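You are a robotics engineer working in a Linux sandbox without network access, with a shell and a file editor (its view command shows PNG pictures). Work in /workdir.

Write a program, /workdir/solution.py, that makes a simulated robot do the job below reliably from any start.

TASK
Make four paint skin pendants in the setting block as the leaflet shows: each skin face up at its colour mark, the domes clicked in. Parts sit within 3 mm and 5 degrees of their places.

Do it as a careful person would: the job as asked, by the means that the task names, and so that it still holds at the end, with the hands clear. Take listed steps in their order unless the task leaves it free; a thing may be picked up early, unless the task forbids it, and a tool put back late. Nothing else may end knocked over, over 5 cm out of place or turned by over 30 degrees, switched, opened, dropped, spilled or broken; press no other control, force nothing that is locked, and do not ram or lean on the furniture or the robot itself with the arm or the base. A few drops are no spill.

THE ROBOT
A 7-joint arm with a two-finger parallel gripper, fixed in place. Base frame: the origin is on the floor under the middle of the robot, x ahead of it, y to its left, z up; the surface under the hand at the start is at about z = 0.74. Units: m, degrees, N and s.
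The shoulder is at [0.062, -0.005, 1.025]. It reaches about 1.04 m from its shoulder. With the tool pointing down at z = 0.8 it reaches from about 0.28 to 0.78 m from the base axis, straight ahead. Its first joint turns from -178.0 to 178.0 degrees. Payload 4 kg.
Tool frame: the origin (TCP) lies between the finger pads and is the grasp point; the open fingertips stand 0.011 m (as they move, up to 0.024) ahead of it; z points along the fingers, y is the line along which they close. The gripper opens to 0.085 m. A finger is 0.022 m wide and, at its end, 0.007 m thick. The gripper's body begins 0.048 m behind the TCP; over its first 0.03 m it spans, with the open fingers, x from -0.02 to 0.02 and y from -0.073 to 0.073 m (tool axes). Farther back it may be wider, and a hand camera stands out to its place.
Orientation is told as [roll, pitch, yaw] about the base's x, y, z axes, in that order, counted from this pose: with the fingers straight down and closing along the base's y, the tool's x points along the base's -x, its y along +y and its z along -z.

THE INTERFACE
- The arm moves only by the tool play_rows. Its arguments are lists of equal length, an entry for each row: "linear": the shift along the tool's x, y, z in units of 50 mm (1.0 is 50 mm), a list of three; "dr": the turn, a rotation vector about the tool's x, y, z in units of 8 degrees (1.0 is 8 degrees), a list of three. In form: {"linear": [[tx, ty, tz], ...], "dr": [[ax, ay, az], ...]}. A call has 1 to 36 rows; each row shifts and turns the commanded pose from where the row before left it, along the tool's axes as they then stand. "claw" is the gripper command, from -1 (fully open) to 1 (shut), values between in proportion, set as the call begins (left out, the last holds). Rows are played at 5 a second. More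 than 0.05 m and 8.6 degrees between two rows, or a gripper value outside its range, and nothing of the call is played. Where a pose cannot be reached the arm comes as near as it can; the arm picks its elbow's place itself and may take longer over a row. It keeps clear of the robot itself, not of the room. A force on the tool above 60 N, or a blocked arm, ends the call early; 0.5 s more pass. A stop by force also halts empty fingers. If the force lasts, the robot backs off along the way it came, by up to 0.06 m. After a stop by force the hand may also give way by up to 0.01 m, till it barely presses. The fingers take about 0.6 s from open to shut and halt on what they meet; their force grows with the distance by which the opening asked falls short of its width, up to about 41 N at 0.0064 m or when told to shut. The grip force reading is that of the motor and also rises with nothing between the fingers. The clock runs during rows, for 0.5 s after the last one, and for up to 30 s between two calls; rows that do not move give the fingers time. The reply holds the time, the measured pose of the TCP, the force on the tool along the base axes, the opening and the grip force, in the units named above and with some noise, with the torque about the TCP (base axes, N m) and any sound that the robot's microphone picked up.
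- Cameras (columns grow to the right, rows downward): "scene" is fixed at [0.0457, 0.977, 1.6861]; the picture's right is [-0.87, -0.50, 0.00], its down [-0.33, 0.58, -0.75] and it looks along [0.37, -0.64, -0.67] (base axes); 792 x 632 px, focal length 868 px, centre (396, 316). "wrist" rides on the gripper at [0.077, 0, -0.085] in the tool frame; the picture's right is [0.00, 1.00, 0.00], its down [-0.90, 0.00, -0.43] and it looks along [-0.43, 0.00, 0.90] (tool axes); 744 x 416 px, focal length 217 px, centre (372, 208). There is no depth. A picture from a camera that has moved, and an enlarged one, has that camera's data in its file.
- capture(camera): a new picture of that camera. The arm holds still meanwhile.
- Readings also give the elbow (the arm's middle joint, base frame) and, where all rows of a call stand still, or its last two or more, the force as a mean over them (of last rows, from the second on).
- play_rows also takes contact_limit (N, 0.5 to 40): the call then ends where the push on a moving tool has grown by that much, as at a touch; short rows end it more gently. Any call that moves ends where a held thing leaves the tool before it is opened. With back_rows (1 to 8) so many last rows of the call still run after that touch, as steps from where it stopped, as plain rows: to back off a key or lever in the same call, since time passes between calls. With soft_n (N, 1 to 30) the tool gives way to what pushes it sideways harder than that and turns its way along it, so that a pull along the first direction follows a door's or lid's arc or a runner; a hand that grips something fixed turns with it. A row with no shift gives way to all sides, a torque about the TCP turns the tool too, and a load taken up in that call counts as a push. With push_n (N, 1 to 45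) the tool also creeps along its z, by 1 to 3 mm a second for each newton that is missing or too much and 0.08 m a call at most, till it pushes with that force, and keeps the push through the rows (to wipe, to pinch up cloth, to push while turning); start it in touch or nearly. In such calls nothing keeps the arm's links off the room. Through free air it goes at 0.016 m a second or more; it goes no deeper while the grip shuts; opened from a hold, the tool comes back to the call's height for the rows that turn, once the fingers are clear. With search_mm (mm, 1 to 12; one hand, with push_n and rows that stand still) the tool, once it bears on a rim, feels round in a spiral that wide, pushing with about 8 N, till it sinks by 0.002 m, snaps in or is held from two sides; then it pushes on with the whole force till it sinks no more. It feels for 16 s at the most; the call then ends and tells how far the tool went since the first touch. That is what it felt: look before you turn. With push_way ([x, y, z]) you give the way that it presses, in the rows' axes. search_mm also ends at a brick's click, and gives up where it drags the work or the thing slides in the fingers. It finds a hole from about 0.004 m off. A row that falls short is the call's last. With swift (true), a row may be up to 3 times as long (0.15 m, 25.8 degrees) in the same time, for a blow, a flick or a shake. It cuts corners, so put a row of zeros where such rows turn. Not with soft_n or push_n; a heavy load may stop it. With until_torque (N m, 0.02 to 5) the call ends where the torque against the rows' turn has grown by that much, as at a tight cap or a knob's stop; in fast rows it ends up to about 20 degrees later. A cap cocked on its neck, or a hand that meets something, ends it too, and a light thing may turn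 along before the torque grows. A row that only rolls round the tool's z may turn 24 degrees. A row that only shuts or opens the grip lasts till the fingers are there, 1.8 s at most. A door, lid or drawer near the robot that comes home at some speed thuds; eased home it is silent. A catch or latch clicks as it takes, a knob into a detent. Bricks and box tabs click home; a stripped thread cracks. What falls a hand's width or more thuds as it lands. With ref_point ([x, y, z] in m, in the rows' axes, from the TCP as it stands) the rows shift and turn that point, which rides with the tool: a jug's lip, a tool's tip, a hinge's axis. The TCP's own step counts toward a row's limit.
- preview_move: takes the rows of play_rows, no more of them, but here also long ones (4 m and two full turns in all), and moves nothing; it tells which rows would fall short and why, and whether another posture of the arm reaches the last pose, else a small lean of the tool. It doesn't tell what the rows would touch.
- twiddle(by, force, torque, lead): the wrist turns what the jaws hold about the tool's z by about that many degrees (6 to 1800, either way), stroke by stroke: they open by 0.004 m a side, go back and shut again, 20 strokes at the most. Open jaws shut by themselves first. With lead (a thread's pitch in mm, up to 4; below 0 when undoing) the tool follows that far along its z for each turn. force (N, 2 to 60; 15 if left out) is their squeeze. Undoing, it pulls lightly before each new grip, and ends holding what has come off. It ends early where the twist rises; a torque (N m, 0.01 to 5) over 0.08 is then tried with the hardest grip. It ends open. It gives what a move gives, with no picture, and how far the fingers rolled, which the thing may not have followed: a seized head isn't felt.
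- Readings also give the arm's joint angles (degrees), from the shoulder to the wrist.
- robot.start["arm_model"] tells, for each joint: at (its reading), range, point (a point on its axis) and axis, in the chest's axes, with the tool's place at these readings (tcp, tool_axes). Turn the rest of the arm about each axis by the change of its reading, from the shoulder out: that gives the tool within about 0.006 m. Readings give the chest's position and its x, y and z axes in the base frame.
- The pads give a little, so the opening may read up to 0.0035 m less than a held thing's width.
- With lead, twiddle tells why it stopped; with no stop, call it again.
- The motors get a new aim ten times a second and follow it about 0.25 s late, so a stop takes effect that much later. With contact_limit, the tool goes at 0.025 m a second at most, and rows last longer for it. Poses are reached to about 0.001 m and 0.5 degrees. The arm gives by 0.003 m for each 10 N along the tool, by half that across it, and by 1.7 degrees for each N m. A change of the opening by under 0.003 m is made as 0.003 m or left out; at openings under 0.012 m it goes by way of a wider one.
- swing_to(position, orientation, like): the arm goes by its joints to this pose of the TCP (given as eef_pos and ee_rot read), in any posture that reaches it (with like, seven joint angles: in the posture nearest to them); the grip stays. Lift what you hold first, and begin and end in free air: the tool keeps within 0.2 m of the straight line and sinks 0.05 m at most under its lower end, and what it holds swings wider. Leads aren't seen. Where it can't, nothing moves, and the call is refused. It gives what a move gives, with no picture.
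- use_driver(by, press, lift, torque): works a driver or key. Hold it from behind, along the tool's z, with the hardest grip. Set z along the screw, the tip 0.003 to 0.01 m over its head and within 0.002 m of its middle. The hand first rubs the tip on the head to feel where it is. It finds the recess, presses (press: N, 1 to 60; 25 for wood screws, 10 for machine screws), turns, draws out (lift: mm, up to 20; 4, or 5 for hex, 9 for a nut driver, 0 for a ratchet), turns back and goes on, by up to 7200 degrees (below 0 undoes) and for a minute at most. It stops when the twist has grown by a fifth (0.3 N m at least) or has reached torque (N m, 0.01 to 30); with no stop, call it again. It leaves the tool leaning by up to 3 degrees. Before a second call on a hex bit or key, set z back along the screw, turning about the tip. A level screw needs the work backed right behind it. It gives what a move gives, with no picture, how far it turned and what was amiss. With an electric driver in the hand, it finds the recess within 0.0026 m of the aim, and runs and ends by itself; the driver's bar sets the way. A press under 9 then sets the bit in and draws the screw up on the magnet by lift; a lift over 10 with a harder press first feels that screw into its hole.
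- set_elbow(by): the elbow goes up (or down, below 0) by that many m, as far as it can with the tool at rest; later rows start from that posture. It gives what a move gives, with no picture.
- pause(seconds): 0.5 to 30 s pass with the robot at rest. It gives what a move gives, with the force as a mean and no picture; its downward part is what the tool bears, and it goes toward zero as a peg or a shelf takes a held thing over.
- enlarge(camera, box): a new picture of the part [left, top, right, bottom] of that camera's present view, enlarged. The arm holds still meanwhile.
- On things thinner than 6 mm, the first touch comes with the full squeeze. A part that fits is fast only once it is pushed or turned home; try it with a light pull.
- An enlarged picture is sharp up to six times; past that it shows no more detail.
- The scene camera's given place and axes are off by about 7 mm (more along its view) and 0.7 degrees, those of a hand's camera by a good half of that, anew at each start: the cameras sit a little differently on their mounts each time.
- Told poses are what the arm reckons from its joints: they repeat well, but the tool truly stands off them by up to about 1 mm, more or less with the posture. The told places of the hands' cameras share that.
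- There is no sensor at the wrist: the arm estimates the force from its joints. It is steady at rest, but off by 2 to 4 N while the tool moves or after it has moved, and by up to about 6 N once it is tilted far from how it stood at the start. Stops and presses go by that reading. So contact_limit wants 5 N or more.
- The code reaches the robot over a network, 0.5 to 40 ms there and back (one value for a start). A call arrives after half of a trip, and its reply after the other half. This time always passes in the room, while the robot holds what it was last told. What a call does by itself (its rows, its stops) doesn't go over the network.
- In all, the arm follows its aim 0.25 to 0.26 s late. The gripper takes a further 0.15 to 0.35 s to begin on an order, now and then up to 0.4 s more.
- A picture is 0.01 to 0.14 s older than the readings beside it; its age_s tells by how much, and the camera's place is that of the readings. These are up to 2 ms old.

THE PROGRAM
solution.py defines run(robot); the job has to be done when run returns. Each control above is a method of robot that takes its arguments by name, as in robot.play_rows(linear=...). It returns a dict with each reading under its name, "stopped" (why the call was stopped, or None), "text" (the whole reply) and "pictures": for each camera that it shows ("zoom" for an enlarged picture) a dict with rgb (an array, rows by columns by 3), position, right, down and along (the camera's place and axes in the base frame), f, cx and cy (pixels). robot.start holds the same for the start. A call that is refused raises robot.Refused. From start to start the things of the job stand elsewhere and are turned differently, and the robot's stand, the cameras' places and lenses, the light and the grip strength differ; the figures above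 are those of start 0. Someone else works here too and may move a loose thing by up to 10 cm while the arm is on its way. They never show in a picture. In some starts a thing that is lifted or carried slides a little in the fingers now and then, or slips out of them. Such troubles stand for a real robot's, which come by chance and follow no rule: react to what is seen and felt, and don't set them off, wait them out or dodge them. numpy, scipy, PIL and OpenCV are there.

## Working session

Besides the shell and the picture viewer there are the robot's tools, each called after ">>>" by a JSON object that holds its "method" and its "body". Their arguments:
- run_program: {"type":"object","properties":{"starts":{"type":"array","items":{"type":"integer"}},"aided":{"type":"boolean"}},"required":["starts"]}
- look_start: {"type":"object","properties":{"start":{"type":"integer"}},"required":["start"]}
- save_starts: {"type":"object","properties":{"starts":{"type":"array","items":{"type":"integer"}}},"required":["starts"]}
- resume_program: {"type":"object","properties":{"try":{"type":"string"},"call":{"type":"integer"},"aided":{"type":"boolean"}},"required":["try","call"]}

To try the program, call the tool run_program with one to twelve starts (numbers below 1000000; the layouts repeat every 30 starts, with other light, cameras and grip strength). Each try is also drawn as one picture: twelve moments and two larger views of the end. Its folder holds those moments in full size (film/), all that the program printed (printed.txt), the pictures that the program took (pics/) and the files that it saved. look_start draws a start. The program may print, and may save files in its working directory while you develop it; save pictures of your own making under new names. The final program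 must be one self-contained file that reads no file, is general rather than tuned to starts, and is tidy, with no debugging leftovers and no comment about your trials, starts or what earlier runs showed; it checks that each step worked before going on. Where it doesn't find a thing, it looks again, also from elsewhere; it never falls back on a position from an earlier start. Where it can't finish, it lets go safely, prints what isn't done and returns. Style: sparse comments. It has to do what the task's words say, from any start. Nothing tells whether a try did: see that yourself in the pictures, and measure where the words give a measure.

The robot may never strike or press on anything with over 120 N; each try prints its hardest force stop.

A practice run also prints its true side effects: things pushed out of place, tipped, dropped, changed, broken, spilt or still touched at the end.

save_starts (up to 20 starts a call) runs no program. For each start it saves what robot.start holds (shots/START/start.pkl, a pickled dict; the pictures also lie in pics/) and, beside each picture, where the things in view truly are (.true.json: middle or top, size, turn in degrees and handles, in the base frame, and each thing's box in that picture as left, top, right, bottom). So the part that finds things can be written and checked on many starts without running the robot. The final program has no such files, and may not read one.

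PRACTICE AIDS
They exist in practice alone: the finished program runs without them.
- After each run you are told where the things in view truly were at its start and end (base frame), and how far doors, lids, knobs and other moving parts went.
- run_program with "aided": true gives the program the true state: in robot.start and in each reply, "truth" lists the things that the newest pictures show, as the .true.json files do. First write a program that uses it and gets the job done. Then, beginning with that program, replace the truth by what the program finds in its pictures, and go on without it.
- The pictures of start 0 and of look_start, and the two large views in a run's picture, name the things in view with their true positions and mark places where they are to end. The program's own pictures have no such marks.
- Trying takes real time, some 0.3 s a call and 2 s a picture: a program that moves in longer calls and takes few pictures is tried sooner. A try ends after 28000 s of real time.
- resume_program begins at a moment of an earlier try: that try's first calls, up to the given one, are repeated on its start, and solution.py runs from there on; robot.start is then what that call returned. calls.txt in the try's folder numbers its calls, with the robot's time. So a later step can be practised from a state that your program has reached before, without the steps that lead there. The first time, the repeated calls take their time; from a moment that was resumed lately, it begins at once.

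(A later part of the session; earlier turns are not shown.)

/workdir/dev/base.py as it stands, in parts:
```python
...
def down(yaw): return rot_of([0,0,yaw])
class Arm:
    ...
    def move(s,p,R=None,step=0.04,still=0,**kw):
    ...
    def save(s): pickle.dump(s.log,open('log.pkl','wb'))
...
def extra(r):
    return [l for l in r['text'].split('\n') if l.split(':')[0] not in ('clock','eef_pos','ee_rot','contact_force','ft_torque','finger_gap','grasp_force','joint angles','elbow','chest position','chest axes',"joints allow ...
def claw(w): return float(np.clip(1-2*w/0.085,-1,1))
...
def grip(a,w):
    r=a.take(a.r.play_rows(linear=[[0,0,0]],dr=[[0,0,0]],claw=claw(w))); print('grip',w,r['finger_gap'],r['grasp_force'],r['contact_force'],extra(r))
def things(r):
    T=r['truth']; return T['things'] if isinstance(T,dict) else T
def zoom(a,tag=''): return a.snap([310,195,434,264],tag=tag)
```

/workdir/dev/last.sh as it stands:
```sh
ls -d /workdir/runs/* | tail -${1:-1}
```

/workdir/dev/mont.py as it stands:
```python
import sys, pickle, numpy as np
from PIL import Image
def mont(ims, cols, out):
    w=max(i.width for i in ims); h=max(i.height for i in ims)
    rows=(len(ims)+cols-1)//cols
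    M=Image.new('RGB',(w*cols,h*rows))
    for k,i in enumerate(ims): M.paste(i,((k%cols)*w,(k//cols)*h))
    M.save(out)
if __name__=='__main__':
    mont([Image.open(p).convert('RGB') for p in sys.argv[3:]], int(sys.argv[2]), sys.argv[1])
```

```bash
cd /workdir; D=$(dev/last.sh); echo $D; cut -c1-200 $D/printed.txt | sed 's/deg \[[^]]*\]//; s/stopped in row/stop/' | head -62; P=$D/pics; python3 - <<E
import sys,glob; sys.path.insert(0,'dev')
from mont import *
f=sorted(glob.glob('$P/*zoom.png'))
idx=[3,5,6,8,9,11,12,15,16,17,18,20,21,24,25,27,28,30]
mont([Image.open(f[i]).crop((120,0,624,416)).resize((378,312)) for i in idx if i<len(f)],4,'dev/m1.png'); print(len(f))
E
```

```text
/workdir/runs/008_start1
move [0.45 0.1  0.95] err mm [-0.2 -0.3  0.3]  F [0.4, -0.9, -0.5] gap 0.0851 0.1 t 2.9  []
move [0.5 0.1 0.9] err mm [ 0.3 -0.1 -0.4]  F [-0.1, -1.7, -1.2] gap 0.0851 0.1 t 5.8  []
move [0.5 0.1 0.9] err mm [ 0.1 -0.3  0. ]  F [-0.1, -1.7, -1.0] gap 0.0851 0.0 t 6.5  ['mean force: [-0.14, -1.67, -1.02]']
move [0.5 0.1 0.9] err mm [ 0.2 -0.3  0.1]  F [-0.2, -1.6, -1.0] gap 0.0851 0.1 t 7.3  ['mean force: [-0.14, -1.66, -1.03]']
move [0.5 0.1 0.9] err mm [ 0.2 -0.3  0. ]  F [-0.1, -1.6, -1.0] gap 0.0851 0.1 t 8.0  ['mean force: [-0.15, -1.65, -1.02]']
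move [0.5 0.1 0.9] err mm [ 0.2 -0.3  0. ]  F [-0.2, -1.7, -1.0] gap 0.0851 0.1 t 8.7  ['mean force: [-0.15, -1.65, -1.02]']
move [0.5 0.1 0.9] err mm [ 0.2 -0.3  0. ]  F [-0.2, -1.7, -1.0] gap 0.0851 0.0 t 9.4  ['mean force: [-0.17, -1.66, -1.02]']
move [0.5   0.1   0.897] err mm [ 0.6 -0.3  0.5]  F [0.1, -1.7, -0.2] gap 0.0851 0.1 t 10.1  []
move [0.5   0.1   0.894] err mm [-0.1 -0.1 -0.3]  F [0.2, -1.6, 0.4] gap 0.0851 0.0 t 10.8  []
move [0.5   0.1   0.891] err mm [ 0.5 -0.2 -0.1]  F [1.3, -0.8, 0.3] gap 0.0851 0.2 t 11.5  []
move [0.5   0.1   0.888] err mm [ 0.9  0.  -0.2]  F [-0.1, -1.2, -0.6] gap 0.0851 0.1 t 12.2  []
move [0.5   0.1   0.885] err mm [ 0.2 -0.2 -0.4]  F [0.1, -1.9, -1.0] gap 0.0851 0.1 t 12.9  []
move [0.611 0.188 0.86 ] err mm [ 0.5  0.1 -0.2]  F [0.1, -1.8, -0.8] gap 0.0851 0.0 t 14.4  []
[0.54088118 0.42603231 0.754     ] 76.0
move [0.5409 0.426  0.81  ] err mm [1.2 0.1 0.5]  F [0.9, -1.6, 0.4] gap 0.0465 0.0 t 16.3  []
move [0.5409 0.426  0.776 ] err mm [ 0.6 -0.3  0.3]  F [0.0, -1.1, 0.1] gap 0.046 0.0 t 17.2  []
grip 0.032 0.0357 16.3 [0.1, -1.7, 0.8] ['mean force: [0.09, -1.64, 0.87]']
move [0.5409 0.426  0.82  ] err mm [ 0.8 -0.4  0.3]  F [0.0, -0.8, -2.0] gap 0.0357 15.8 t 20.1  []
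move [0.63   0.2732 0.82  ] err mm [-1.5  2.9  0.3]  F [0.2, -2.0, -1.5] gap 0.0357 16.2 t 25.7  ['out of reach, approached as far as the arm can: row 22 (row 22: joint 7 at its
move [0.63   0.2732 0.796 ] err mm [-0.7  2.5  1.1]  F [0.4, -1.3, -1.5] gap 0.0357 15.8 t 26.4  []
move [0.63   0.2732 0.787 ] err mm [-1.2  2.3  7.6]  F [-1.0, -1.7, 0.3] gap 0.0357 15.7 t 28.1 stop 5: the force on the tool changed by as much a []
grip 0.044 0.0449 0.1 [-0.9, -1.7, 0.0] ['mean force: [-0.83, -1.66, 0.1]']
move [0.63   0.2732 0.83  ] err mm [-0.4  0.   0. ]  F [0.2, -1.1, -1.8] gap 0.0449 0.0 t 29.9  []
[([0.638, 0.367, 0.751], -174.0, 22), ([0.555, 0.494, 0.754], -78.0, 0), ([0.626, 0.546, 0.752], 126.0, 25), ([0.636, 0.273, 0.769], -95.0, 0), ([0.557, 0.447, 0.744], -90.0, 0)]
move [0.587 0.007 0.81 ] err mm [-1.7  0.  -1. ]  F [1.0, -1.2, 0.0] gap 0.0396 0.0 t 31.9  []
move [0.587  0.007  0.7821] err mm [-1.5  0.2 -1.2]  F [-1.4, -2.2, -1.3] gap 0.0396 0.0 t 32.6  []
grip 0.027 0.0292 15.5 [-1.2, -2.0, -1.3] ['mean force: [-1.17, -1.99, -1.34]']
move [0.587 0.007 0.82 ] err mm [-1.2  0.5 -0.9]  F [-0.1, -1.2, -0.4] gap 0.0292 16.5 t 35.1  []
move [0.63   0.2732 0.82  ] err mm [-0.5  0.1 -0.9]  F [-0.2, -1.2, -0.3] gap 0.0292 15.7 t 37.1  []
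move [0.63   0.2732 0.8006] err mm [-0.5  0.6 -0.8]  F [-0.1, -0.6, -1.3] gap 0.0292 16.2 t 37.8  []
move [0.63   0.2732 0.7936] err mm [-0.2  0.5  3.3]  F [0.8, -1.1, -0.8] gap 0.0292 16.0 t 40.0 stop 8: the force on the tool changed by as much a []
grip 0.036 0.0361 0.0 [0.9, -1.1, -1.4] ['mean force: [0.97, -1.03, -1.28]']
move [0.63   0.2732 0.83  ] err mm [ 0.1 -0.6  0.6]  F [-0.2, 0.3, -2.0] gap 0.0361 0.1 t 42.3  []
[([0.631, 0.274, 0.768], -89.0, 0)]
move [ 0.587 -0.118  0.81 ] err mm [ 0.4 -0.2 -0.4]  F [1.5, -0.3, -0.5] gap 0.04 0.1 t 44.8  []
move [ 0.587  -0.118   0.7755] err mm [ 0.4 -0.1 -0.3]  F [1.3, -1.2, -0.4] gap 0.04 0.1 t 45.6  []
grip 0.026 0.0304 16.5 [0.8, -1.2, -0.5] ['mean force: [0.97, -1.27, -0.53]']
move [ 0.587 -0.118  0.82 ] err mm [0.3 0.5 0.6]  F [0.8, -1.6, -0.9] gap 0.0304 15.9 t 48.3  []
move [0.63   0.2732 0.82  ] err mm [ 0.7 -1.1 -0.2]  F [0.0, -0.6, -1.1] gap 0.0304 15.7 t 51.6  []
move [0.63   0.2732 0.8035] err mm [-0.3 -0.6  0.3]  F [-0.9, -1.1, -0.7] gap 0.0304 15.8 t 53.0  []
move [0.63   0.2732 0.7935] err mm [ 0.7 -0.5  3.6]  F [-0.5, -0.4, 0.0] gap 0.0304 16.6 t 56.0 stop 11: the force on the tool changed by as much  []
grip 0.038 0.038 0.0 [-1.5, -0.6, -1.3] ['mean force: [-1.16, -0.59, -0.87]']
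move [0.63   0.2732 0.83  ] err mm [-0.5  1.   0.3]  F [0.7, -1.6, -0.3] gap 0.038 0.2 t 57.8  []
[([0.487, -0.118, 0.755], 18.0, 0), ([0.485, -0.202, 0.755], 102.0, 0), ([0.631, 0.273, 0.777], -90.0, 0), ([0.622, -0.165, 0.755], -179.0, 0)]
move [0.63   0.2732 0.8138] err mm [-1.1  0.4 -0.4]  F [0.7, -1.0, -0.7] gap 0.0 20.4 t 59.6  ['mean force: [0.7, -1.04, -0.87]']
move [0.63   0.2732 0.7888] err mm [-0.2  0.6 18.6]  F [0.1, -0.2, 0.5] gap 0.0 20.1 t 62.3 stop 11: the force on the tool changed by as much  []
move [0.6298 0.2738 0.8064] err mm [0.1 0.  0.9]  F [0.4, 0.0, 2.2] gap 0.0 16.9 t 63.4  ['mean force: [0.29, -0.02, 1.88]']
move [0.6298 0.2738 0.8054] err mm [0.2 0.  1.9]  F [0.0, -0.1, 3.8] gap 0.0 17.0 t 64.5  ['mean force: [-0.02, -0.11, 3.82]']
move [0.6298 0.2738 0.8044] err mm [0.3 0.1 2.8]  F [-0.2, -0.2, 5.2] gap 0.0 16.8 t 65.6  ['mean force: [-0.31, -0.23, 5.27]']
move [0.6298 0.2738 0.8034] err mm [0.1 0.  3.8]  F [1.5, 0.3, 5.6] gap 0.0 16.7 t 66.7  ['mean force: [1.59, 0.33, 5.57]']
move [0.6298 0.2738 0.8024] err mm [0.3 0.1 4.7]  F [-0.1, -0.3, 7.4] gap 0.0 17.1 t 67.8  ['mean force: [-0.25, -0.41, 7.48]']
move [0.6298 0.2738 0.8014] err mm [0.3 0.  5.7]  F [0.8, 0.1, 8.6] gap 0.0 16.9 t 69.0  ['mean force: [0.81, 0.15, 8.59]']
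move [0.6298 0.2738 0.8004] err mm [0.3 0.  6.6]  F [0.5, 0.0, 10.0] gap 0.0 17.1 t 70.1  ['mean force: [0.51, 0.0, 10.09]']
move [0.6298 0.2738 0.7994] err mm [0.4 0.  7.6]  F [0.2, -0.1, 11.5] gap 0.0 17.0 t 71.2  ['mean force: [0.16, -0.11, 11.56]']
move [0.6298 0.2738 0.7984] err mm [0.6 0.1 8.4]  F [-0.2, -0.3, 13.0] gap 0.0 17.4 t 72.3  ['mean force: [-0.24, -0.26, 13.04]']
move [0.6298 0.2738 0.7974] err mm [0.8 0.1 9.4]  F [-0.6, -0.5, 14.4] gap 0.0 16.9 t 73.4  ['mean force: [-0.7, -0.47, 14.55]']
move [0.63   0.2732 0.83  ] err mm [-0.3 -0.2 -0.2]  F [0.7, -1.0, -0.4] gap 0.0504 0.1 t 74.6  []
[([0.487, -0.118, 0.755], 18.0, 0), ([0.485, -0.202, 0.755], 102.0, 0), ([0.631, 0.273, 0.777], -91.0, 0), ([0.622, -0.165, 0.755], -179.0, 0)]
30
```

View /workdir/dev/m1.png

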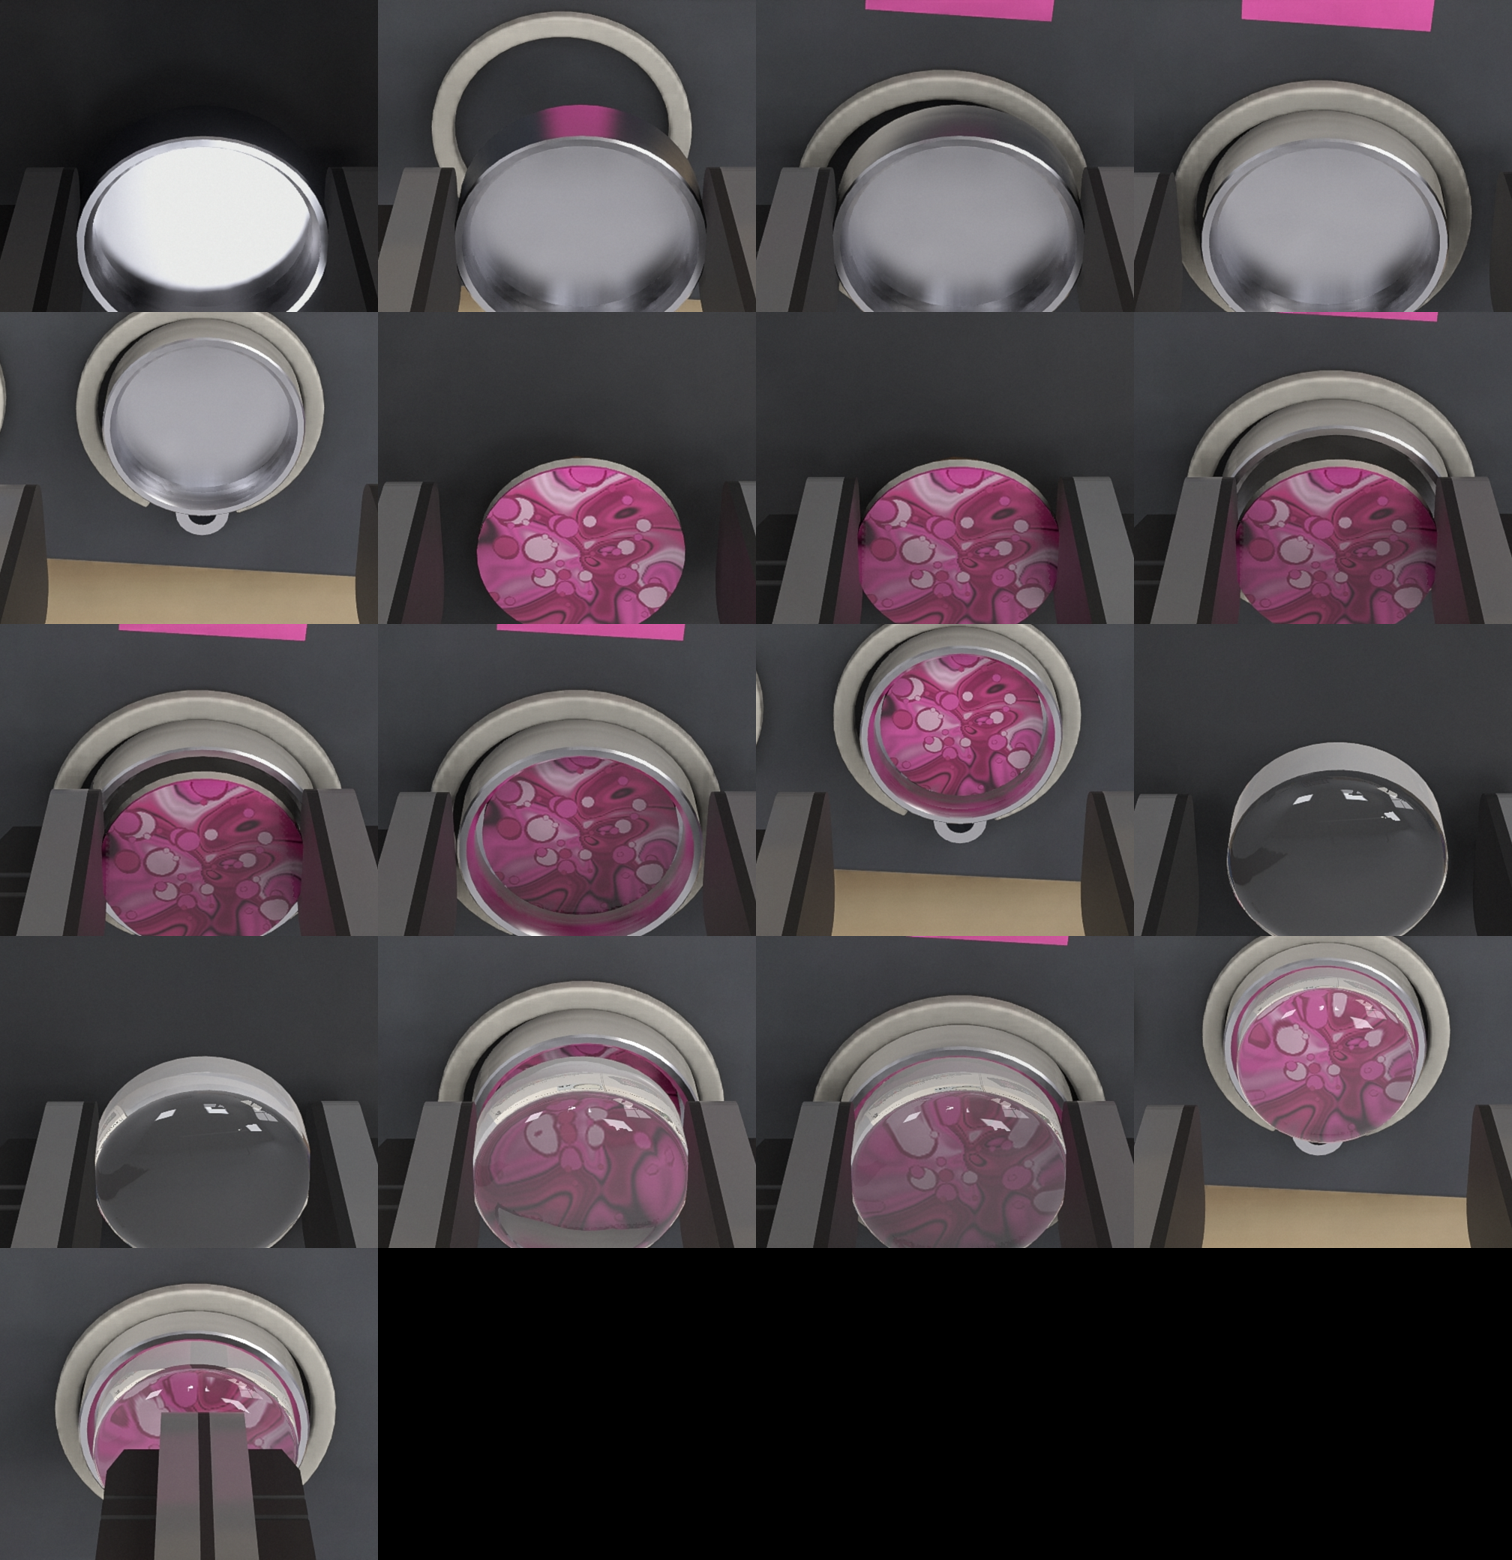

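```bash
cd /workdir; tail -8 runs/008_start1/calls.txt; cat dev/base.py > solution.py; cat >> solution.py <<'E'
def run(robot):
    a=Arm(robot)
    def show(n):
        r=robot.capture(camera='scene')
        print([(t['centre'],t['yaw'],t['tilt']) for t in things(r) if n in t['name']])
    a.cp=np.array([0.6298,0.2738,0.7974]); a.cR=down(-8)
    for i in range(12):
        a.move(a.cp+[0,0,-0.001],still=2)
        if a.last['contact_force'][2]>36: break
    zoom(a)
    a.move([0.6298,0.2738,0.83]); grip(a,0.05); zoom(a); show('dome')
    a.save()
E
```

```text
81 69.0 s play_rows
82 70.1 s play_rows
83 71.2 s play_rows
84 72.3 s play_rows
85 73.4 s play_rows
86 74.6 s play_rows
87 74.6 s enlarge
88 74.6 s capture
```

>>> {"method": "resume_program", "body": {"try": "runs/008_start1", "call": 85, "aided": true}}

```text
start 1: the program ran to its end; ended at 89 s after 17 calls; force stops 0; side effects: none; picture: runs/009_start1/film.png
truly, at the start (base frame, m): setting block middle [0.611, 0.188, 0.753], turned -98.0 degrees; pendant tray middle [0.638, 0.367, 0.751], turned -174.0 degrees; pink paint skin disc middle [0.587, 0.007, 0.76], turned -90.0 degrees; pendant tray middle [0.555, 0.494, 0.754], turned -78.0 degrees; blue paint skin disc middle [0.522, -0.055, 0.76], turned -90.0 degrees; pendant tray middle [0.626, 0.546, 0.752], turned 126.0 degrees; orange paint skin disc middle [0.587, -0.055, 0.76], turned -90.0 degrees; pendant tray middle [0.537, 0.427, 0.754], turned 76.0 degrees; green paint skin disc middle [0.522, 0.007, 0.76], turned -90.0 degrees; clear dome middle [0.487, -0.118, 0.755], turned 18.0 degrees; clear dome middle [0.485, -0.202, 0.755], turned 102.0 degrees; clear dome middle [0.587, -0.118, 0.755], turned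 -90.0 degrees; clear dome middle [0.622, -0.165, 0.755], turned -179.0 degrees; paint skin board middle [0.557, -0.083, 0.749], turned -90.0 degrees; pendant tray board middle [0.557, 0.447, 0.744], turned -90.0 degrees
truly, at the end (base frame, m): setting block middle [0.611, 0.188, 0.753], turned -99.0 degrees; pendant tray middle [0.638, 0.367, 0.751], turned -174.0 degrees; pink paint skin disc middle [0.633, 0.274, 0.768], turned -91.0 degrees; pendant tray middle [0.555, 0.494, 0.754], turned -78.0 degrees; blue paint skin disc middle [0.522, -0.055, 0.76], turned -90.0 degrees; pendant tray middle [0.626, 0.546, 0.752], turned 126.0 degrees; pendant tray middle [0.637, 0.273, 0.769], turned -98.0 degrees; clear dome middle [0.487, -0.118, 0.755], turned 18.0 degrees; clear dome middle [0.485, -0.202, 0.755], turned 102.0 degrees; clear dome middle [0.633, 0.273, 0.776], turned -90.0 degrees; clear dome middle [0.622, -0.165, 0.755], turned -179.0 degrees; pendant tray board middle [0.557, 0.447, 0.744], turned -90.0 degrees; pendant leaflet middle [0.848, 0.176, 0.873], turned -95.0 degrees; paint skin board middle [0.557, -0.083, 0.749], turned -90.0 degrees; purple t-shirt middle [0.818, 0.597, 0.775], its own corners (two of the hem, then the upper outer ends) [[0.898, 0.593, 0.742], [0.823, 0.574, 0.741], [0.801, 0.696, 0.741], [0.878, 0.524, 0.743]], the middle of its top edge [0.726, 0.65, 0.742], 17% lying open
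move [0.6298 0.2738 0.7964] err mm [ 0.8  0.1 10.4] deg [-0.41 -0.49 -3.2 ] F [-1.0, -0.6, 15.9] gap 0.0 16.8 t 74.5  ['mean force: [-1.12, -0.63, 15.8]']
move [0.6298 0.2738 0.7954] err mm [ 0.6  0.  10.5] deg [-0.41 -0.39 -3.2 ] F [-1.1, -1.2, 15.8] gap 0.0 16.8 t 75.6  ['mean force: [-1.43, -1.25, 16.16]', 'heard: snap']
move [0.6298 0.2738 0.7944] err mm [ 0.7  0.  11.5] deg [-0.41 -0.49 -3.2 ] F [-1.3, -1.2, 17.7] gap 0.0 17.1 t 76.7  ['mean force: [-1.34, -1.17, 17.7]']
move [0.6298 0.2738 0.7934] err mm [ 0.9  0.1 12.5] deg [-0.41 -0.49 -3.2 ] F [-1.6, -1.3, 19.1] gap 0.0 17.1 t 77.8  ['mean force: [-1.73, -1.33, 19.19]']
move [0.6298 0.2738 0.7924] err mm [ 1.1  0.2 13.5] deg [-0.41 -0.49 -3.2 ] F [-2.0, -1.5, 20.6] gap 0.0 17.0 t 78.9  ['mean force: [-2.21, -1.5, 20.68]']
move [0.6298 0.2738 0.7914] err mm [ 1.2  0.1 14.3] deg [-0.52 -0.69 -3.2 ] F [-1.0, -1.0, 21.5] gap 0.0 16.8 t 80.0  ['mean force: [-1.12, -0.98, 21.43]']
move [0.6298 0.2738 0.7904] err mm [ 1.3  0.1 15.3] deg [-0.52 -0.69 -3.2 ] F [-1.2, -1.0, 22.9] gap 0.0 17.4 t 81.2  ['mean force: [-1.31, -1.09, 23.01]']
move [0.6298 0.2738 0.7894] err mm [ 1.5  0.2 16.3] deg [-0.62 -0.68 -3.2 ] F [-1.6, -1.2, 24.4] gap 0.0 17.0 t 82.3  ['mean force: [-1.66, -1.2, 24.3]']
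move [0.6298 0.2738 0.7884] err mm [ 1.7  0.3 17.3] deg [-0.62 -0.68 -3.2 ] F [-2.0, -1.3, 25.9] gap 0.0 16.4 t 83.4  ['mean force: [-2.1, -1.37, 25.76]']
move [0.6298 0.2738 0.7874] err mm [ 2.1  0.3 18.5] deg [-0.62 -0.68 -3.2 ] F [-2.5, -1.5, 27.3] gap 0.0 17.2 t 84.5  ['mean force: [-2.43, -1.5, 27.05]']
move [0.6298 0.2738 0.7864] err mm [ 2.3  0.4 19.5] deg [-0.62 -0.78 -3.2 ] F [-2.0, -1.4, 27.2] gap 0.0 16.7 t 85.6  ['mean force: [-2.16, -1.41, 27.25]']
move [0.6298 0.2738 0.7854] err mm [ 2.3  0.4 20.4] deg [-0.62 -0.88 -3.2 ] F [-1.1, -1.0, 28.4] gap 0.0 17.1 t 86.7  ['mean force: [-1.12, -1.0, 28.37]']
move [0.6298 0.2738 0.83  ] err mm [-0.1 -0.5 -0.6] deg [-0.21 -0.19 -3.3 ] F [0.2, -1.1, -1.1] gap 0.0 20.6 t 87.8  []
grip 0.05 0.0508 0.0 [0.5, -1.2, -1.1] ['mean force: [0.48, -1.2, -1.17]']
[([0.487, -0.118, 0.755], 18.0, 0), ([0.485, -0.202, 0.755], 102.0, 0), ([0.633, 0.273, 0.776], -90.0, 0), ([0.622, -0.165, 0.755], -179.0, 0)]
```

```bash
cd /workdir; df -h . | tail -1; mkdir -p dev/src; cat > dev/src/a_head.py <<'E'
"""Makes four paint skin pendants in the setting block: trays, then skins, then domes."""
import cv2
import numpy as np
from scipy import ndimage
from scipy.spatial.transform import Rotation

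MM = 0.001
UP = np.array([0.0, 0.0, 1.0])
TOOL_DOWN = np.diag([-1.0, 1.0, -1.0])
CAMERA_AT = np.array([0.077, 0.0, -0.085])
WRIST_BEHIND = 0.3095
WRIST_REACH = 0.722
MAX_SPIN = 150.0
FULL_OPEN = 85 * MM

TABLE_Z = 0.74
BOARD_Z = TABLE_Z + 9 * MM
BLOCK_Z = TABLE_Z + 24 * MM


class Trouble(Exception):
    """A step did not work."""


def unit(v):
    return v / np.maximum(np.linalg.norm(v, axis=-1, keepdims=True), 1e-12)


def wrap(degrees):
    return (degrees + 180.0) % 360.0 - 180.0


def turn(vector):
    return Rotation.from_rotvec(vector).as_matrix()


def turn_z(degrees):
    return turn(UP * np.radians(degrees))


def heading(v):
    return np.degrees(np.arctan2(v[1], v[0]))


def towards(degrees):
    a = np.radians(degrees)
    return np.stack([np.cos(a), np.sin(a), np.zeros_like(a)], -1)


def at_height(p, z):
    return np.array([p[0], p[1], z])


def apart(a, b):
    return float(np.hypot(a[0] - b[0], a[1] - b[1]))


def lean_of(axis):
    """The shortest rotation vector that takes the vertical to this axis."""
    return unit(np.cross(UP, axis)) * np.arccos(np.clip(axis[2], -1, 1))


def tip_ahead(opening):
    """How far the fingertips stand ahead of the TCP at this opening."""
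    return np.sqrt(0.05715 ** 2 - (opening / 2 - 0.0065) ** 2) - 0.033

E
cat > dev/src/b_arm.py <<'E'

class Arm:
    """Absolute moves. Spin is the hand's turn from having its camera on the far side."""

    def __init__(self, robot):
        self.robot = robot
        self.shoulder = np.array(robot.start["chest position"]) + robot.start["arm_model"]["point"][1]
        self.read(robot.start)
        self.aim, self.aim_rot = self.pos, self.rot
        self.opening = self.gap

    def read(self, reply):
        self.pos = np.array(reply["eef_pos"], float)
        self.rot = Rotation.from_euler("xyz", reply["ee_rot"], degrees=True).as_matrix() @ TOOL_DOWN
        self.gap = reply["finger_gap"]
        self.force = np.array(reply["contact_force"], float)
        self.roll_joint = reply["joint angles"][6]
        self.text = reply["text"]

    def bearing(self, p):
        return heading(p - self.shoulder)

    def attitude(self, p, spin=0.0, lean=0.0):
        outward = turn(np.array([0.0, -np.radians(lean), 0.0]))
        return turn_z(self.bearing(p)) @ outward @ turn_z(spin + 180) @ TOOL_DOWN

    def spin_of(self, p, rot):
        upright = turn(-lean_of(-rot[:, 2])) @ rot
        return wrap(heading(upright[:, 0]) - self.bearing(p))

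    def reaches(self, p, rot):
        stretch = np.linalg.norm(p - WRIST_BEHIND * rot[:, 2] - self.shoulder)
        return 0.3 < stretch < WRIST_REACH and abs(self.spin_of(p, rot)) <= MAX_SPIN

    def plan(self, poses, step):
        """Rows through the poses; the wrist turns the way that keeps it off its end stop."""
        p, rot = self.aim, self.aim_rot
        spin = self.roll_joint + wrap(self.spin_of(p, rot) - self.roll_joint)
        linear, dr = [], []
        for goal, goal_rot in poses:
            goal_spin = self.spin_of(goal, goal_rot)
            p0, lean0, yaw0 = p, lean_of(-rot[:, 2]), spin + self.bearing(p)
            lean1, yaw1 = lean_of(-goal_rot[:, 2]), goal_spin + self.bearing(goal)
            angle = abs(yaw1 - yaw0) + np.degrees(np.linalg.norm(lean1 - lean0))
            count = int(np.ceil(max(np.linalg.norm(goal - p0) / step, angle / 8, 1)))
            for t in np.arange(1, count + 1) / count:
                q = p0 + t * (goal - p0)
                q_rot = turn(lean0 + t * (lean1 - lean0)) @ turn_z(yaw0 + t * (yaw1 - yaw0) + 180) @ TOOL_DOWN
                linear.append((rot.T @ (q - p) / 0.05).tolist())
                dr.append((Rotation.from_matrix(rot.T @ q_rot).as_rotvec(degrees=True) / 8).tolist())
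                p, rot = q, q_rot
            spin = goal_spin
        return linear, dr

    def follow(self, poses, step=0.04, **options):
        """Plays the way through the poses and tells whether it got to the end."""
        linear, dr = self.plan(poses, step)
        for i in range(0, len(linear), 36):
            reply = self.robot.play_rows(linear=linear[i:i + 36], dr=dr[i:i + 36], **options)
            self.read(reply)
            if reply["stopped"] or "out of reach" in self.text:
                self.aim, self.aim_rot = self.pos, self.rot
                return False
        self.aim, self.aim_rot = poses[-1]
        return True

    def move(self, p, rot=None, **options):
        return self.follow([(p, self.aim_rot if rot is None else rot)], **options)

    def travel(self, p, rot, height):
        """Up to the given height, across, and down to the pose."""
        poses = []
        if self.aim[2] < height - MM:
            poses += [(at_height(self.aim, height), self.aim_rot)] * 2
        if p[2] < height - MM:
            poses += [(at_height(p, height), rot)] * 2
        return self.follow(poses + [(p, rot)])

    def set_opening(self, opening):
        claw = float(np.clip(1 - 2 * opening / FULL_OPEN, -1, 1))
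        self.read(self.robot.play_rows(linear=[[0, 0, 0]], dr=[[0, 0, 0]], claw=claw))
        self.opening = opening

    def camera_pose(self, eye, lean=0.0):
        """The tool pose that puts the camera at the eye point, leaning out as far as reach demands."""
        for angle in np.arange(lean, 45, 2.0):
            rot = self.attitude(eye, 0.0, angle)
            p = eye - rot @ CAMERA_AT
            if self.reaches(p, rot):
                return p, rot
        return None

E
cat > dev/collect.py <<'E'
import json
def project(pic,P):
    d=np.asarray(P,float)-pic['position']
    z=d@pic['along']
    return np.stack([pic['cx']+pic['f']*(d@pic['right'])/z,pic['cy']+pic['f']*(d@pic['down'])/z],-1)
def run(robot):
    a=Arm(robot); log=[]
    T=robot.start['truth']; T=T['things'] if isinstance(T,dict) else T
    def snap(tag,box=None,**kw):
        r=robot.capture(camera='wrist') if box is None else robot.enlarge(camera='wrist',box=[int(round(v)) for v in box])
        pic=r['pictures']['wrist' if box is None else 'zoom']
        log.append(dict(tag=tag,p=a.pos.tolist(),R=a.rot.tolist(),gap=a.gap,truth=r['truth'] if box is None else None,**kw))
        return pic
    def told():
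        R=a.rot; return dict(position=a.pos+R@CAMERA_AT,right=R[:,1],down=R@[-0.903,0,-0.43],along=R@[-0.43,0,0.903],f=216.9,cx=372,cy=208)
    def zoom(tag,P,half,**kw):
        u,v=project(told(),P); u=np.clip(u,half,744-half); h=half*416/744; v=np.clip(v,h,416-h)
        return snap(tag,[u-half,v-h,u+half,v+h],**kw)
    def station(eye,lean=0,h=0.83):
        q=a.camera_pose(np.array(eye),lean)
        ok=a.travel(*q,h)
        if not ok: print('short',eye,a.text)
    az=a.bearing(a.pos)
    station(at_height(a.shoulder+0.55*towards(az),1.12),8,1.0); snap('over0')
    B=[np.array(t['centre']) for t in T if t['name']=='setting block'][0]
    station(at_height(B,1.14),8); snap('over1')
    T=log[-1]['truth']; T=T['things'] if isinstance(T,dict) else T
    g=lambda n:[t for t in T if t['name']==n]
    by=g('setting block')[0]['yaw']
    ps=at_height(a.shoulder+0.45*towards(a.bearing(B)),0.86)
    a.travel(ps,a.attitude(ps),0.86)
    snap('fing85',[272,228,472,340])
    snap('fing85L',[250,228,374,297]); snap('fing85R',[370,228,494,297])
    a.set_opening(0.04); snap('fing40',[310,222,434,291])
    a.set_opening(0.085)
    for k,(spin,lean) in enumerate(CAL):
        R=a.attitude(B,spin,lean); 
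        eye=at_height(B,0.764)-0.2*R@np.array([-np.sin(.14),0,np.cos(.14)])
        p=eye-R@CAMERA_AT
        if not a.reaches(p,R): continue
        a.travel(p,R,0.86); snap('blockw'); zoom('block',B,150)
    for name,board in (('pendant tray','pendant tray board'),('clear dome','paint skin board')):
        P=np.mean([t['centre'] for t in g(name)],0)
        if g(board): P=np.array(g(board)[0]['centre'])
        station(at_height(P,1.01),8); snap('survey',name=name)
        er=towards(a.bearing(P)); et=np.cross(UP,er)
        for dx in (-1,1):
            for dy in (-1,1): zoom('tile',at_height(P,.75)+0.09*dx*et+0.055*dy*er,93,name=name)
        for i,t in enumerate(g(name)+(g('green paint skin disc')+g('orange paint skin disc') if 'dome' in name else [])):
            P=np.array(t['centre']); er=towards(a.bearing(P)); et=np.cross(UP,er)
            for j,(r,l) in enumerate(((0.06,0),(-0.02,0.09),(-0.02,-0.09))):
                station(at_height(P,0.75+0.17)+r*er+l*et,0 if j==0 else 0)
                zoom('part',P,62,thing=t,view=j)
    json.dump(log,open('log.json','w'))
CAL=[(0,0),(-90,0),(90,0),(140,0),(0,25),(0,-12)]
E
cat dev/src/a_head.py dev/src/b_arm.py dev/collect.py > solution.py
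```

```text
/dev/vda        252G  1.7G   80G   2% /
```

>>> {"method": "run_program", "body": {"starts": [0,19,26], "aided": true}}

```text
start 0: the program ran to its end; ended at 91 s after 101 calls; force stops 0; side effects: none; picture: runs/010_start0/film.png
truly, at the start (base frame, m): setting block middle [0.618, 0.243, 0.753], turned -179.0 degrees; pendant tray middle [0.531, 0.358, 0.752], turned -64.0 degrees; pink paint skin disc middle [0.626, 0.014, 0.76], turned -87.0 degrees; pendant tray middle [0.672, 0.351, 0.754], turned 156.0 degrees; blue paint skin disc middle [0.564, -0.051, 0.76], turned -87.0 degrees; pendant tray middle [0.658, 0.441, 0.754], turned -149.0 degrees; orange paint skin disc middle [0.629, -0.048, 0.76], turned -87.0 degrees; pendant tray middle [0.614, 0.533, 0.751], turned -108.0 degrees; green paint skin disc middle [0.561, 0.011, 0.76], turned -87.0 degrees; clear dome middle [0.567, -0.114, 0.755], turned -87.0 degrees; clear dome middle [0.593, -0.209, 0.753], turned 169.0 degrees; clear dome middle [0.632, -0.111, 0.755], turned -87.0 degrees; clear dome middle [0.682, -0.127, 0.753], turned 104.0 degrees; paint skin board middle [0.6, -0.078, 0.749], turned -87.0 degrees
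truly, at the end (base frame, m): setting block middle [0.618, 0.243, 0.753], turned -179.0 degrees; pendant tray middle [0.531, 0.358, 0.752], turned -64.0 degrees; pink paint skin disc middle [0.626, 0.014, 0.76], turned -87.0 degrees; pendant tray middle [0.672, 0.351, 0.754], turned 156.0 degrees; blue paint skin disc middle [0.564, -0.051, 0.76], turned -87.0 degrees; pendant tray middle [0.658, 0.441, 0.754], turned -149.0 degrees; orange paint skin disc middle [0.629, -0.048, 0.76], turned -87.0 degrees; pendant tray middle [0.614, 0.533, 0.751], turned -108.0 degrees; green paint skin disc middle [0.561, 0.011, 0.76], turned -87.0 degrees; clear dome middle [0.567, -0.114, 0.755], turned -87.0 degrees; clear dome middle [0.593, -0.209, 0.753], turned 169.0 degrees; clear dome middle [0.632, -0.111, 0.755], turned -87.0 degrees; clear dome middle [0.682, -0.127, 0.753], turned 104.0 degrees; paint skin board middle [0.6, -0.078, 0.749], turned -87.0 degrees; pair of blue shorts middle [0.883, -0.233, 0.773], its own corners (two of the hem, then the upper outer ends) [[0.929, -0.244, 0.741], [0.92, -0.114, 0.741], [0.816, -0.115, 0.746], [0.79, -0.263, 0.742]], the middle of its top edge [0.863, -0.158, 0.741], 18% lying open; pendant leaflet middle [0.877, 0.133, 0.873], turned -91.0 degrees

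start 19: the program ran to its end; ended at 85 s after 101 calls; force stops 0; side effects: none; picture: runs/010_start19/film.png
truly, at the start (base frame, m): setting block middle [0.604, 0.12, 0.753], turned -176.0 degrees; pendant tray middle [0.621, 0.439, 0.754], turned -90.0 degrees; pink paint skin disc middle [0.687, -0.043, 0.76], turned -90.0 degrees; pendant tray middle [0.709, 0.503, 0.751], turned 55.0 degrees; blue paint skin disc middle [0.622, -0.105, 0.76], turned -90.0 degrees; pendant tray middle [0.728, 0.364, 0.754], turned 3.0 degrees; orange paint skin disc middle [0.687, -0.105, 0.76], turned -90.0 degrees; pendant tray middle [0.587, 0.31, 0.753], turned -49.0 degrees; green paint skin disc middle [0.622, -0.043, 0.76], turned -90.0 degrees; clear dome middle [0.632, -0.162, 0.755], turned -36.0 degrees; clear dome middle [0.579, -0.251, 0.753], turned -92.0 degrees; clear dome middle [0.738, -0.19, 0.752], turned -49.0 degrees; clear dome middle [0.687, -0.229, 0.755], turned -90.0 degrees
truly, at the end (base frame, m): setting block middle [0.604, 0.12, 0.753], turned -176.0 degrees; pendant tray middle [0.621, 0.439, 0.754], turned -90.0 degrees; pink paint skin disc middle [0.687, -0.043, 0.76], turned -90.0 degrees; pendant tray middle [0.709, 0.503, 0.751], turned 55.0 degrees; blue paint skin disc middle [0.622, -0.105, 0.76], turned -90.0 degrees; pendant tray middle [0.728, 0.364, 0.754], turned 3.0 degrees; orange paint skin disc middle [0.687, -0.105, 0.76], turned -90.0 degrees; pendant tray middle [0.587, 0.31, 0.753], turned -49.0 degrees; green paint skin disc middle [0.622, -0.043, 0.76], turned -90.0 degrees; clear dome middle [0.632, -0.162, 0.755], turned -36.0 degrees; clear dome middle [0.579, -0.251, 0.753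], turned -92.0 degrees; clear dome middle [0.738, -0.19, 0.752], turned -49.0 degrees; clear dome middle [0.687, -0.229, 0.755], turned -90.0 degrees; paint skin board middle [0.657, -0.133, 0.749], turned -90.0 degrees; pair of blue shorts middle [0.933, -0.283, 0.773], its own corners (two of the hem, then the upper outer ends) [[0.979, -0.294, 0.741], [0.97, -0.164, 0.741], [0.866, -0.165, 0.746], [0.84, -0.313, 0.742]], the middle of its top edge [0.913, -0.208, 0.741], 18% lying open

start 26: the program ran to its end; ended at 83 s after 101 calls; force stops 0; side effects: none; picture: runs/010_start26/film.png
truly, at the start (base frame, m): setting block middle [0.408, -0.461, 0.753], turned 140.0 degrees; pendant tray middle [0.557, -0.206, 0.754], turned 34.0 degrees; pink paint skin disc middle [0.311, -0.581, 0.76], turned -130.0 degrees; pendant tray middle [0.701, -0.247, 0.752], turned -75.0 degrees; blue paint skin disc middle [0.221, -0.587, 0.76], turned -130.0 degrees; pendant tray middle [0.624, -0.29, 0.754], turned -94.0 degrees; orange paint skin disc middle [0.271, -0.629, 0.76], turned -130.0 degrees; pendant tray middle [0.596, -0.149, 0.752], turned 18.0 degrees; green paint skin disc middle [0.262, -0.539, 0.76], turned -130.0 degrees; clear dome middle [0.134, -0.625, 0.754], turned -77.0 degrees; clear dome middle [0.118, -0.705, 0.754], turned -6.0 degrees; clear dome middle [0.195, -0.663, 0.755], turned -62.0 degrees; clear dome middle [0.167, -0.748, 0.753], turned 143.0 degrees; pendant tray board middle [0.594, -0.268, 0.744], turned -124.0 degrees
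truly, at the end (base frame, m): setting block middle [0.408, -0.461, 0.753], turned 140.0 degrees; pendant tray middle [0.557, -0.206, 0.754], turned 34.0 degrees; pink paint skin disc middle [0.311, -0.581, 0.76], turned -130.0 degrees; pendant tray middle [0.701, -0.247, 0.752], turned -75.0 degrees; blue paint skin disc middle [0.221, -0.587, 0.76], turned -130.0 degrees; pendant tray middle [0.624, -0.29, 0.754], turned -94.0 degrees; orange paint skin disc middle [0.271, -0.629, 0.76], turned -130.0 degrees; pendant tray middle [0.596, -0.149, 0.752], turned 18.0 degrees; green paint skin disc middle [0.262, -0.539, 0.76], turned -130.0 degrees; clear dome middle [0.134, -0.625, 0.754], turned -77.0 degrees; clear dome middle [0.118, -0.705, 0.754], turned -6.0 degrees; clear dome middle [0.195, -0.663, 0.755], turned -62.0 degrees; clear dome middle [0.167, -0.748, 0.753], turned 143.0 degrees; paint skin board middle [0.23, -0.631, 0.749], turned -130.0 degrees; pair of blue shorts middle [0.318, -0.931, 0.773], its own corners (two of the hem, then the upper outer ends) [[0.343, -0.971, 0.741], [0.428, -0.873, 0.741], [0.354, -0.8, 0.746], [0.231, -0.886, 0.742]], the middle of its top edge [0.357, -0.863, 0.741], 18% lying open
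```

```bash
cd /workdir; cat runs/010_*/printed.txt | head; cat > dev/data.py <<'E'
import json,glob,numpy as np,cv2
def load(run):
    log=json.load(open(run+'/log.json'))
    fs=[f for f in sorted(glob.glob(run+'/pics/*.png'),key=lambda f:int(f.split('/')[-1].split('_')[0])) if not f.split('/')[-1].startswith('000')]
    assert len(fs)==len(log),(len(fs),len(log))
    for e,f in zip(log,fs): e['file']=f
    return log
def pic(e):
    f=e['file'] if isinstance(e,dict) else e
    d=json.load(open(f[:-4]+'.json'))
    for k in ('position','right','down','along'): d[k]=np.array(d[k])
    d['rgb']=cv2.imread(f)[...,::-1].copy()
    return d
def grid(ims,cols,out='dev/m1.png'):
    h=max(i.shape[0] for i in ims); w=max(i.shape[1] for i in ims); rows=(len(ims)+cols-1)//cols
    M=np.zeros((h*rows,w*cols,3),np.uint8)
    for k,i in enumerate(ims):
        if i.ndim==2: i=np.dstack([i]*3)
        M[k//cols*h:k//cols*h+i.shape[0],k%cols*w:k%cols*w+i.shape[1]]=i
    cv2.imwrite(out,M[...,::-1])
E
python3 - <<'E'
import sys; sys.path.insert(0,'dev')
from data import *
L=load('runs/010_start19'); M=load('runs/010_start26')
g=lambda L,t:[pic(e)['rgb'] for e in L if e['tag']==t]
grid(g(L,'over0')+g(M,'over1')+g(L,'survey')+g(M,'tile')[6:8],2)
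E
```

```text
(no output)
```

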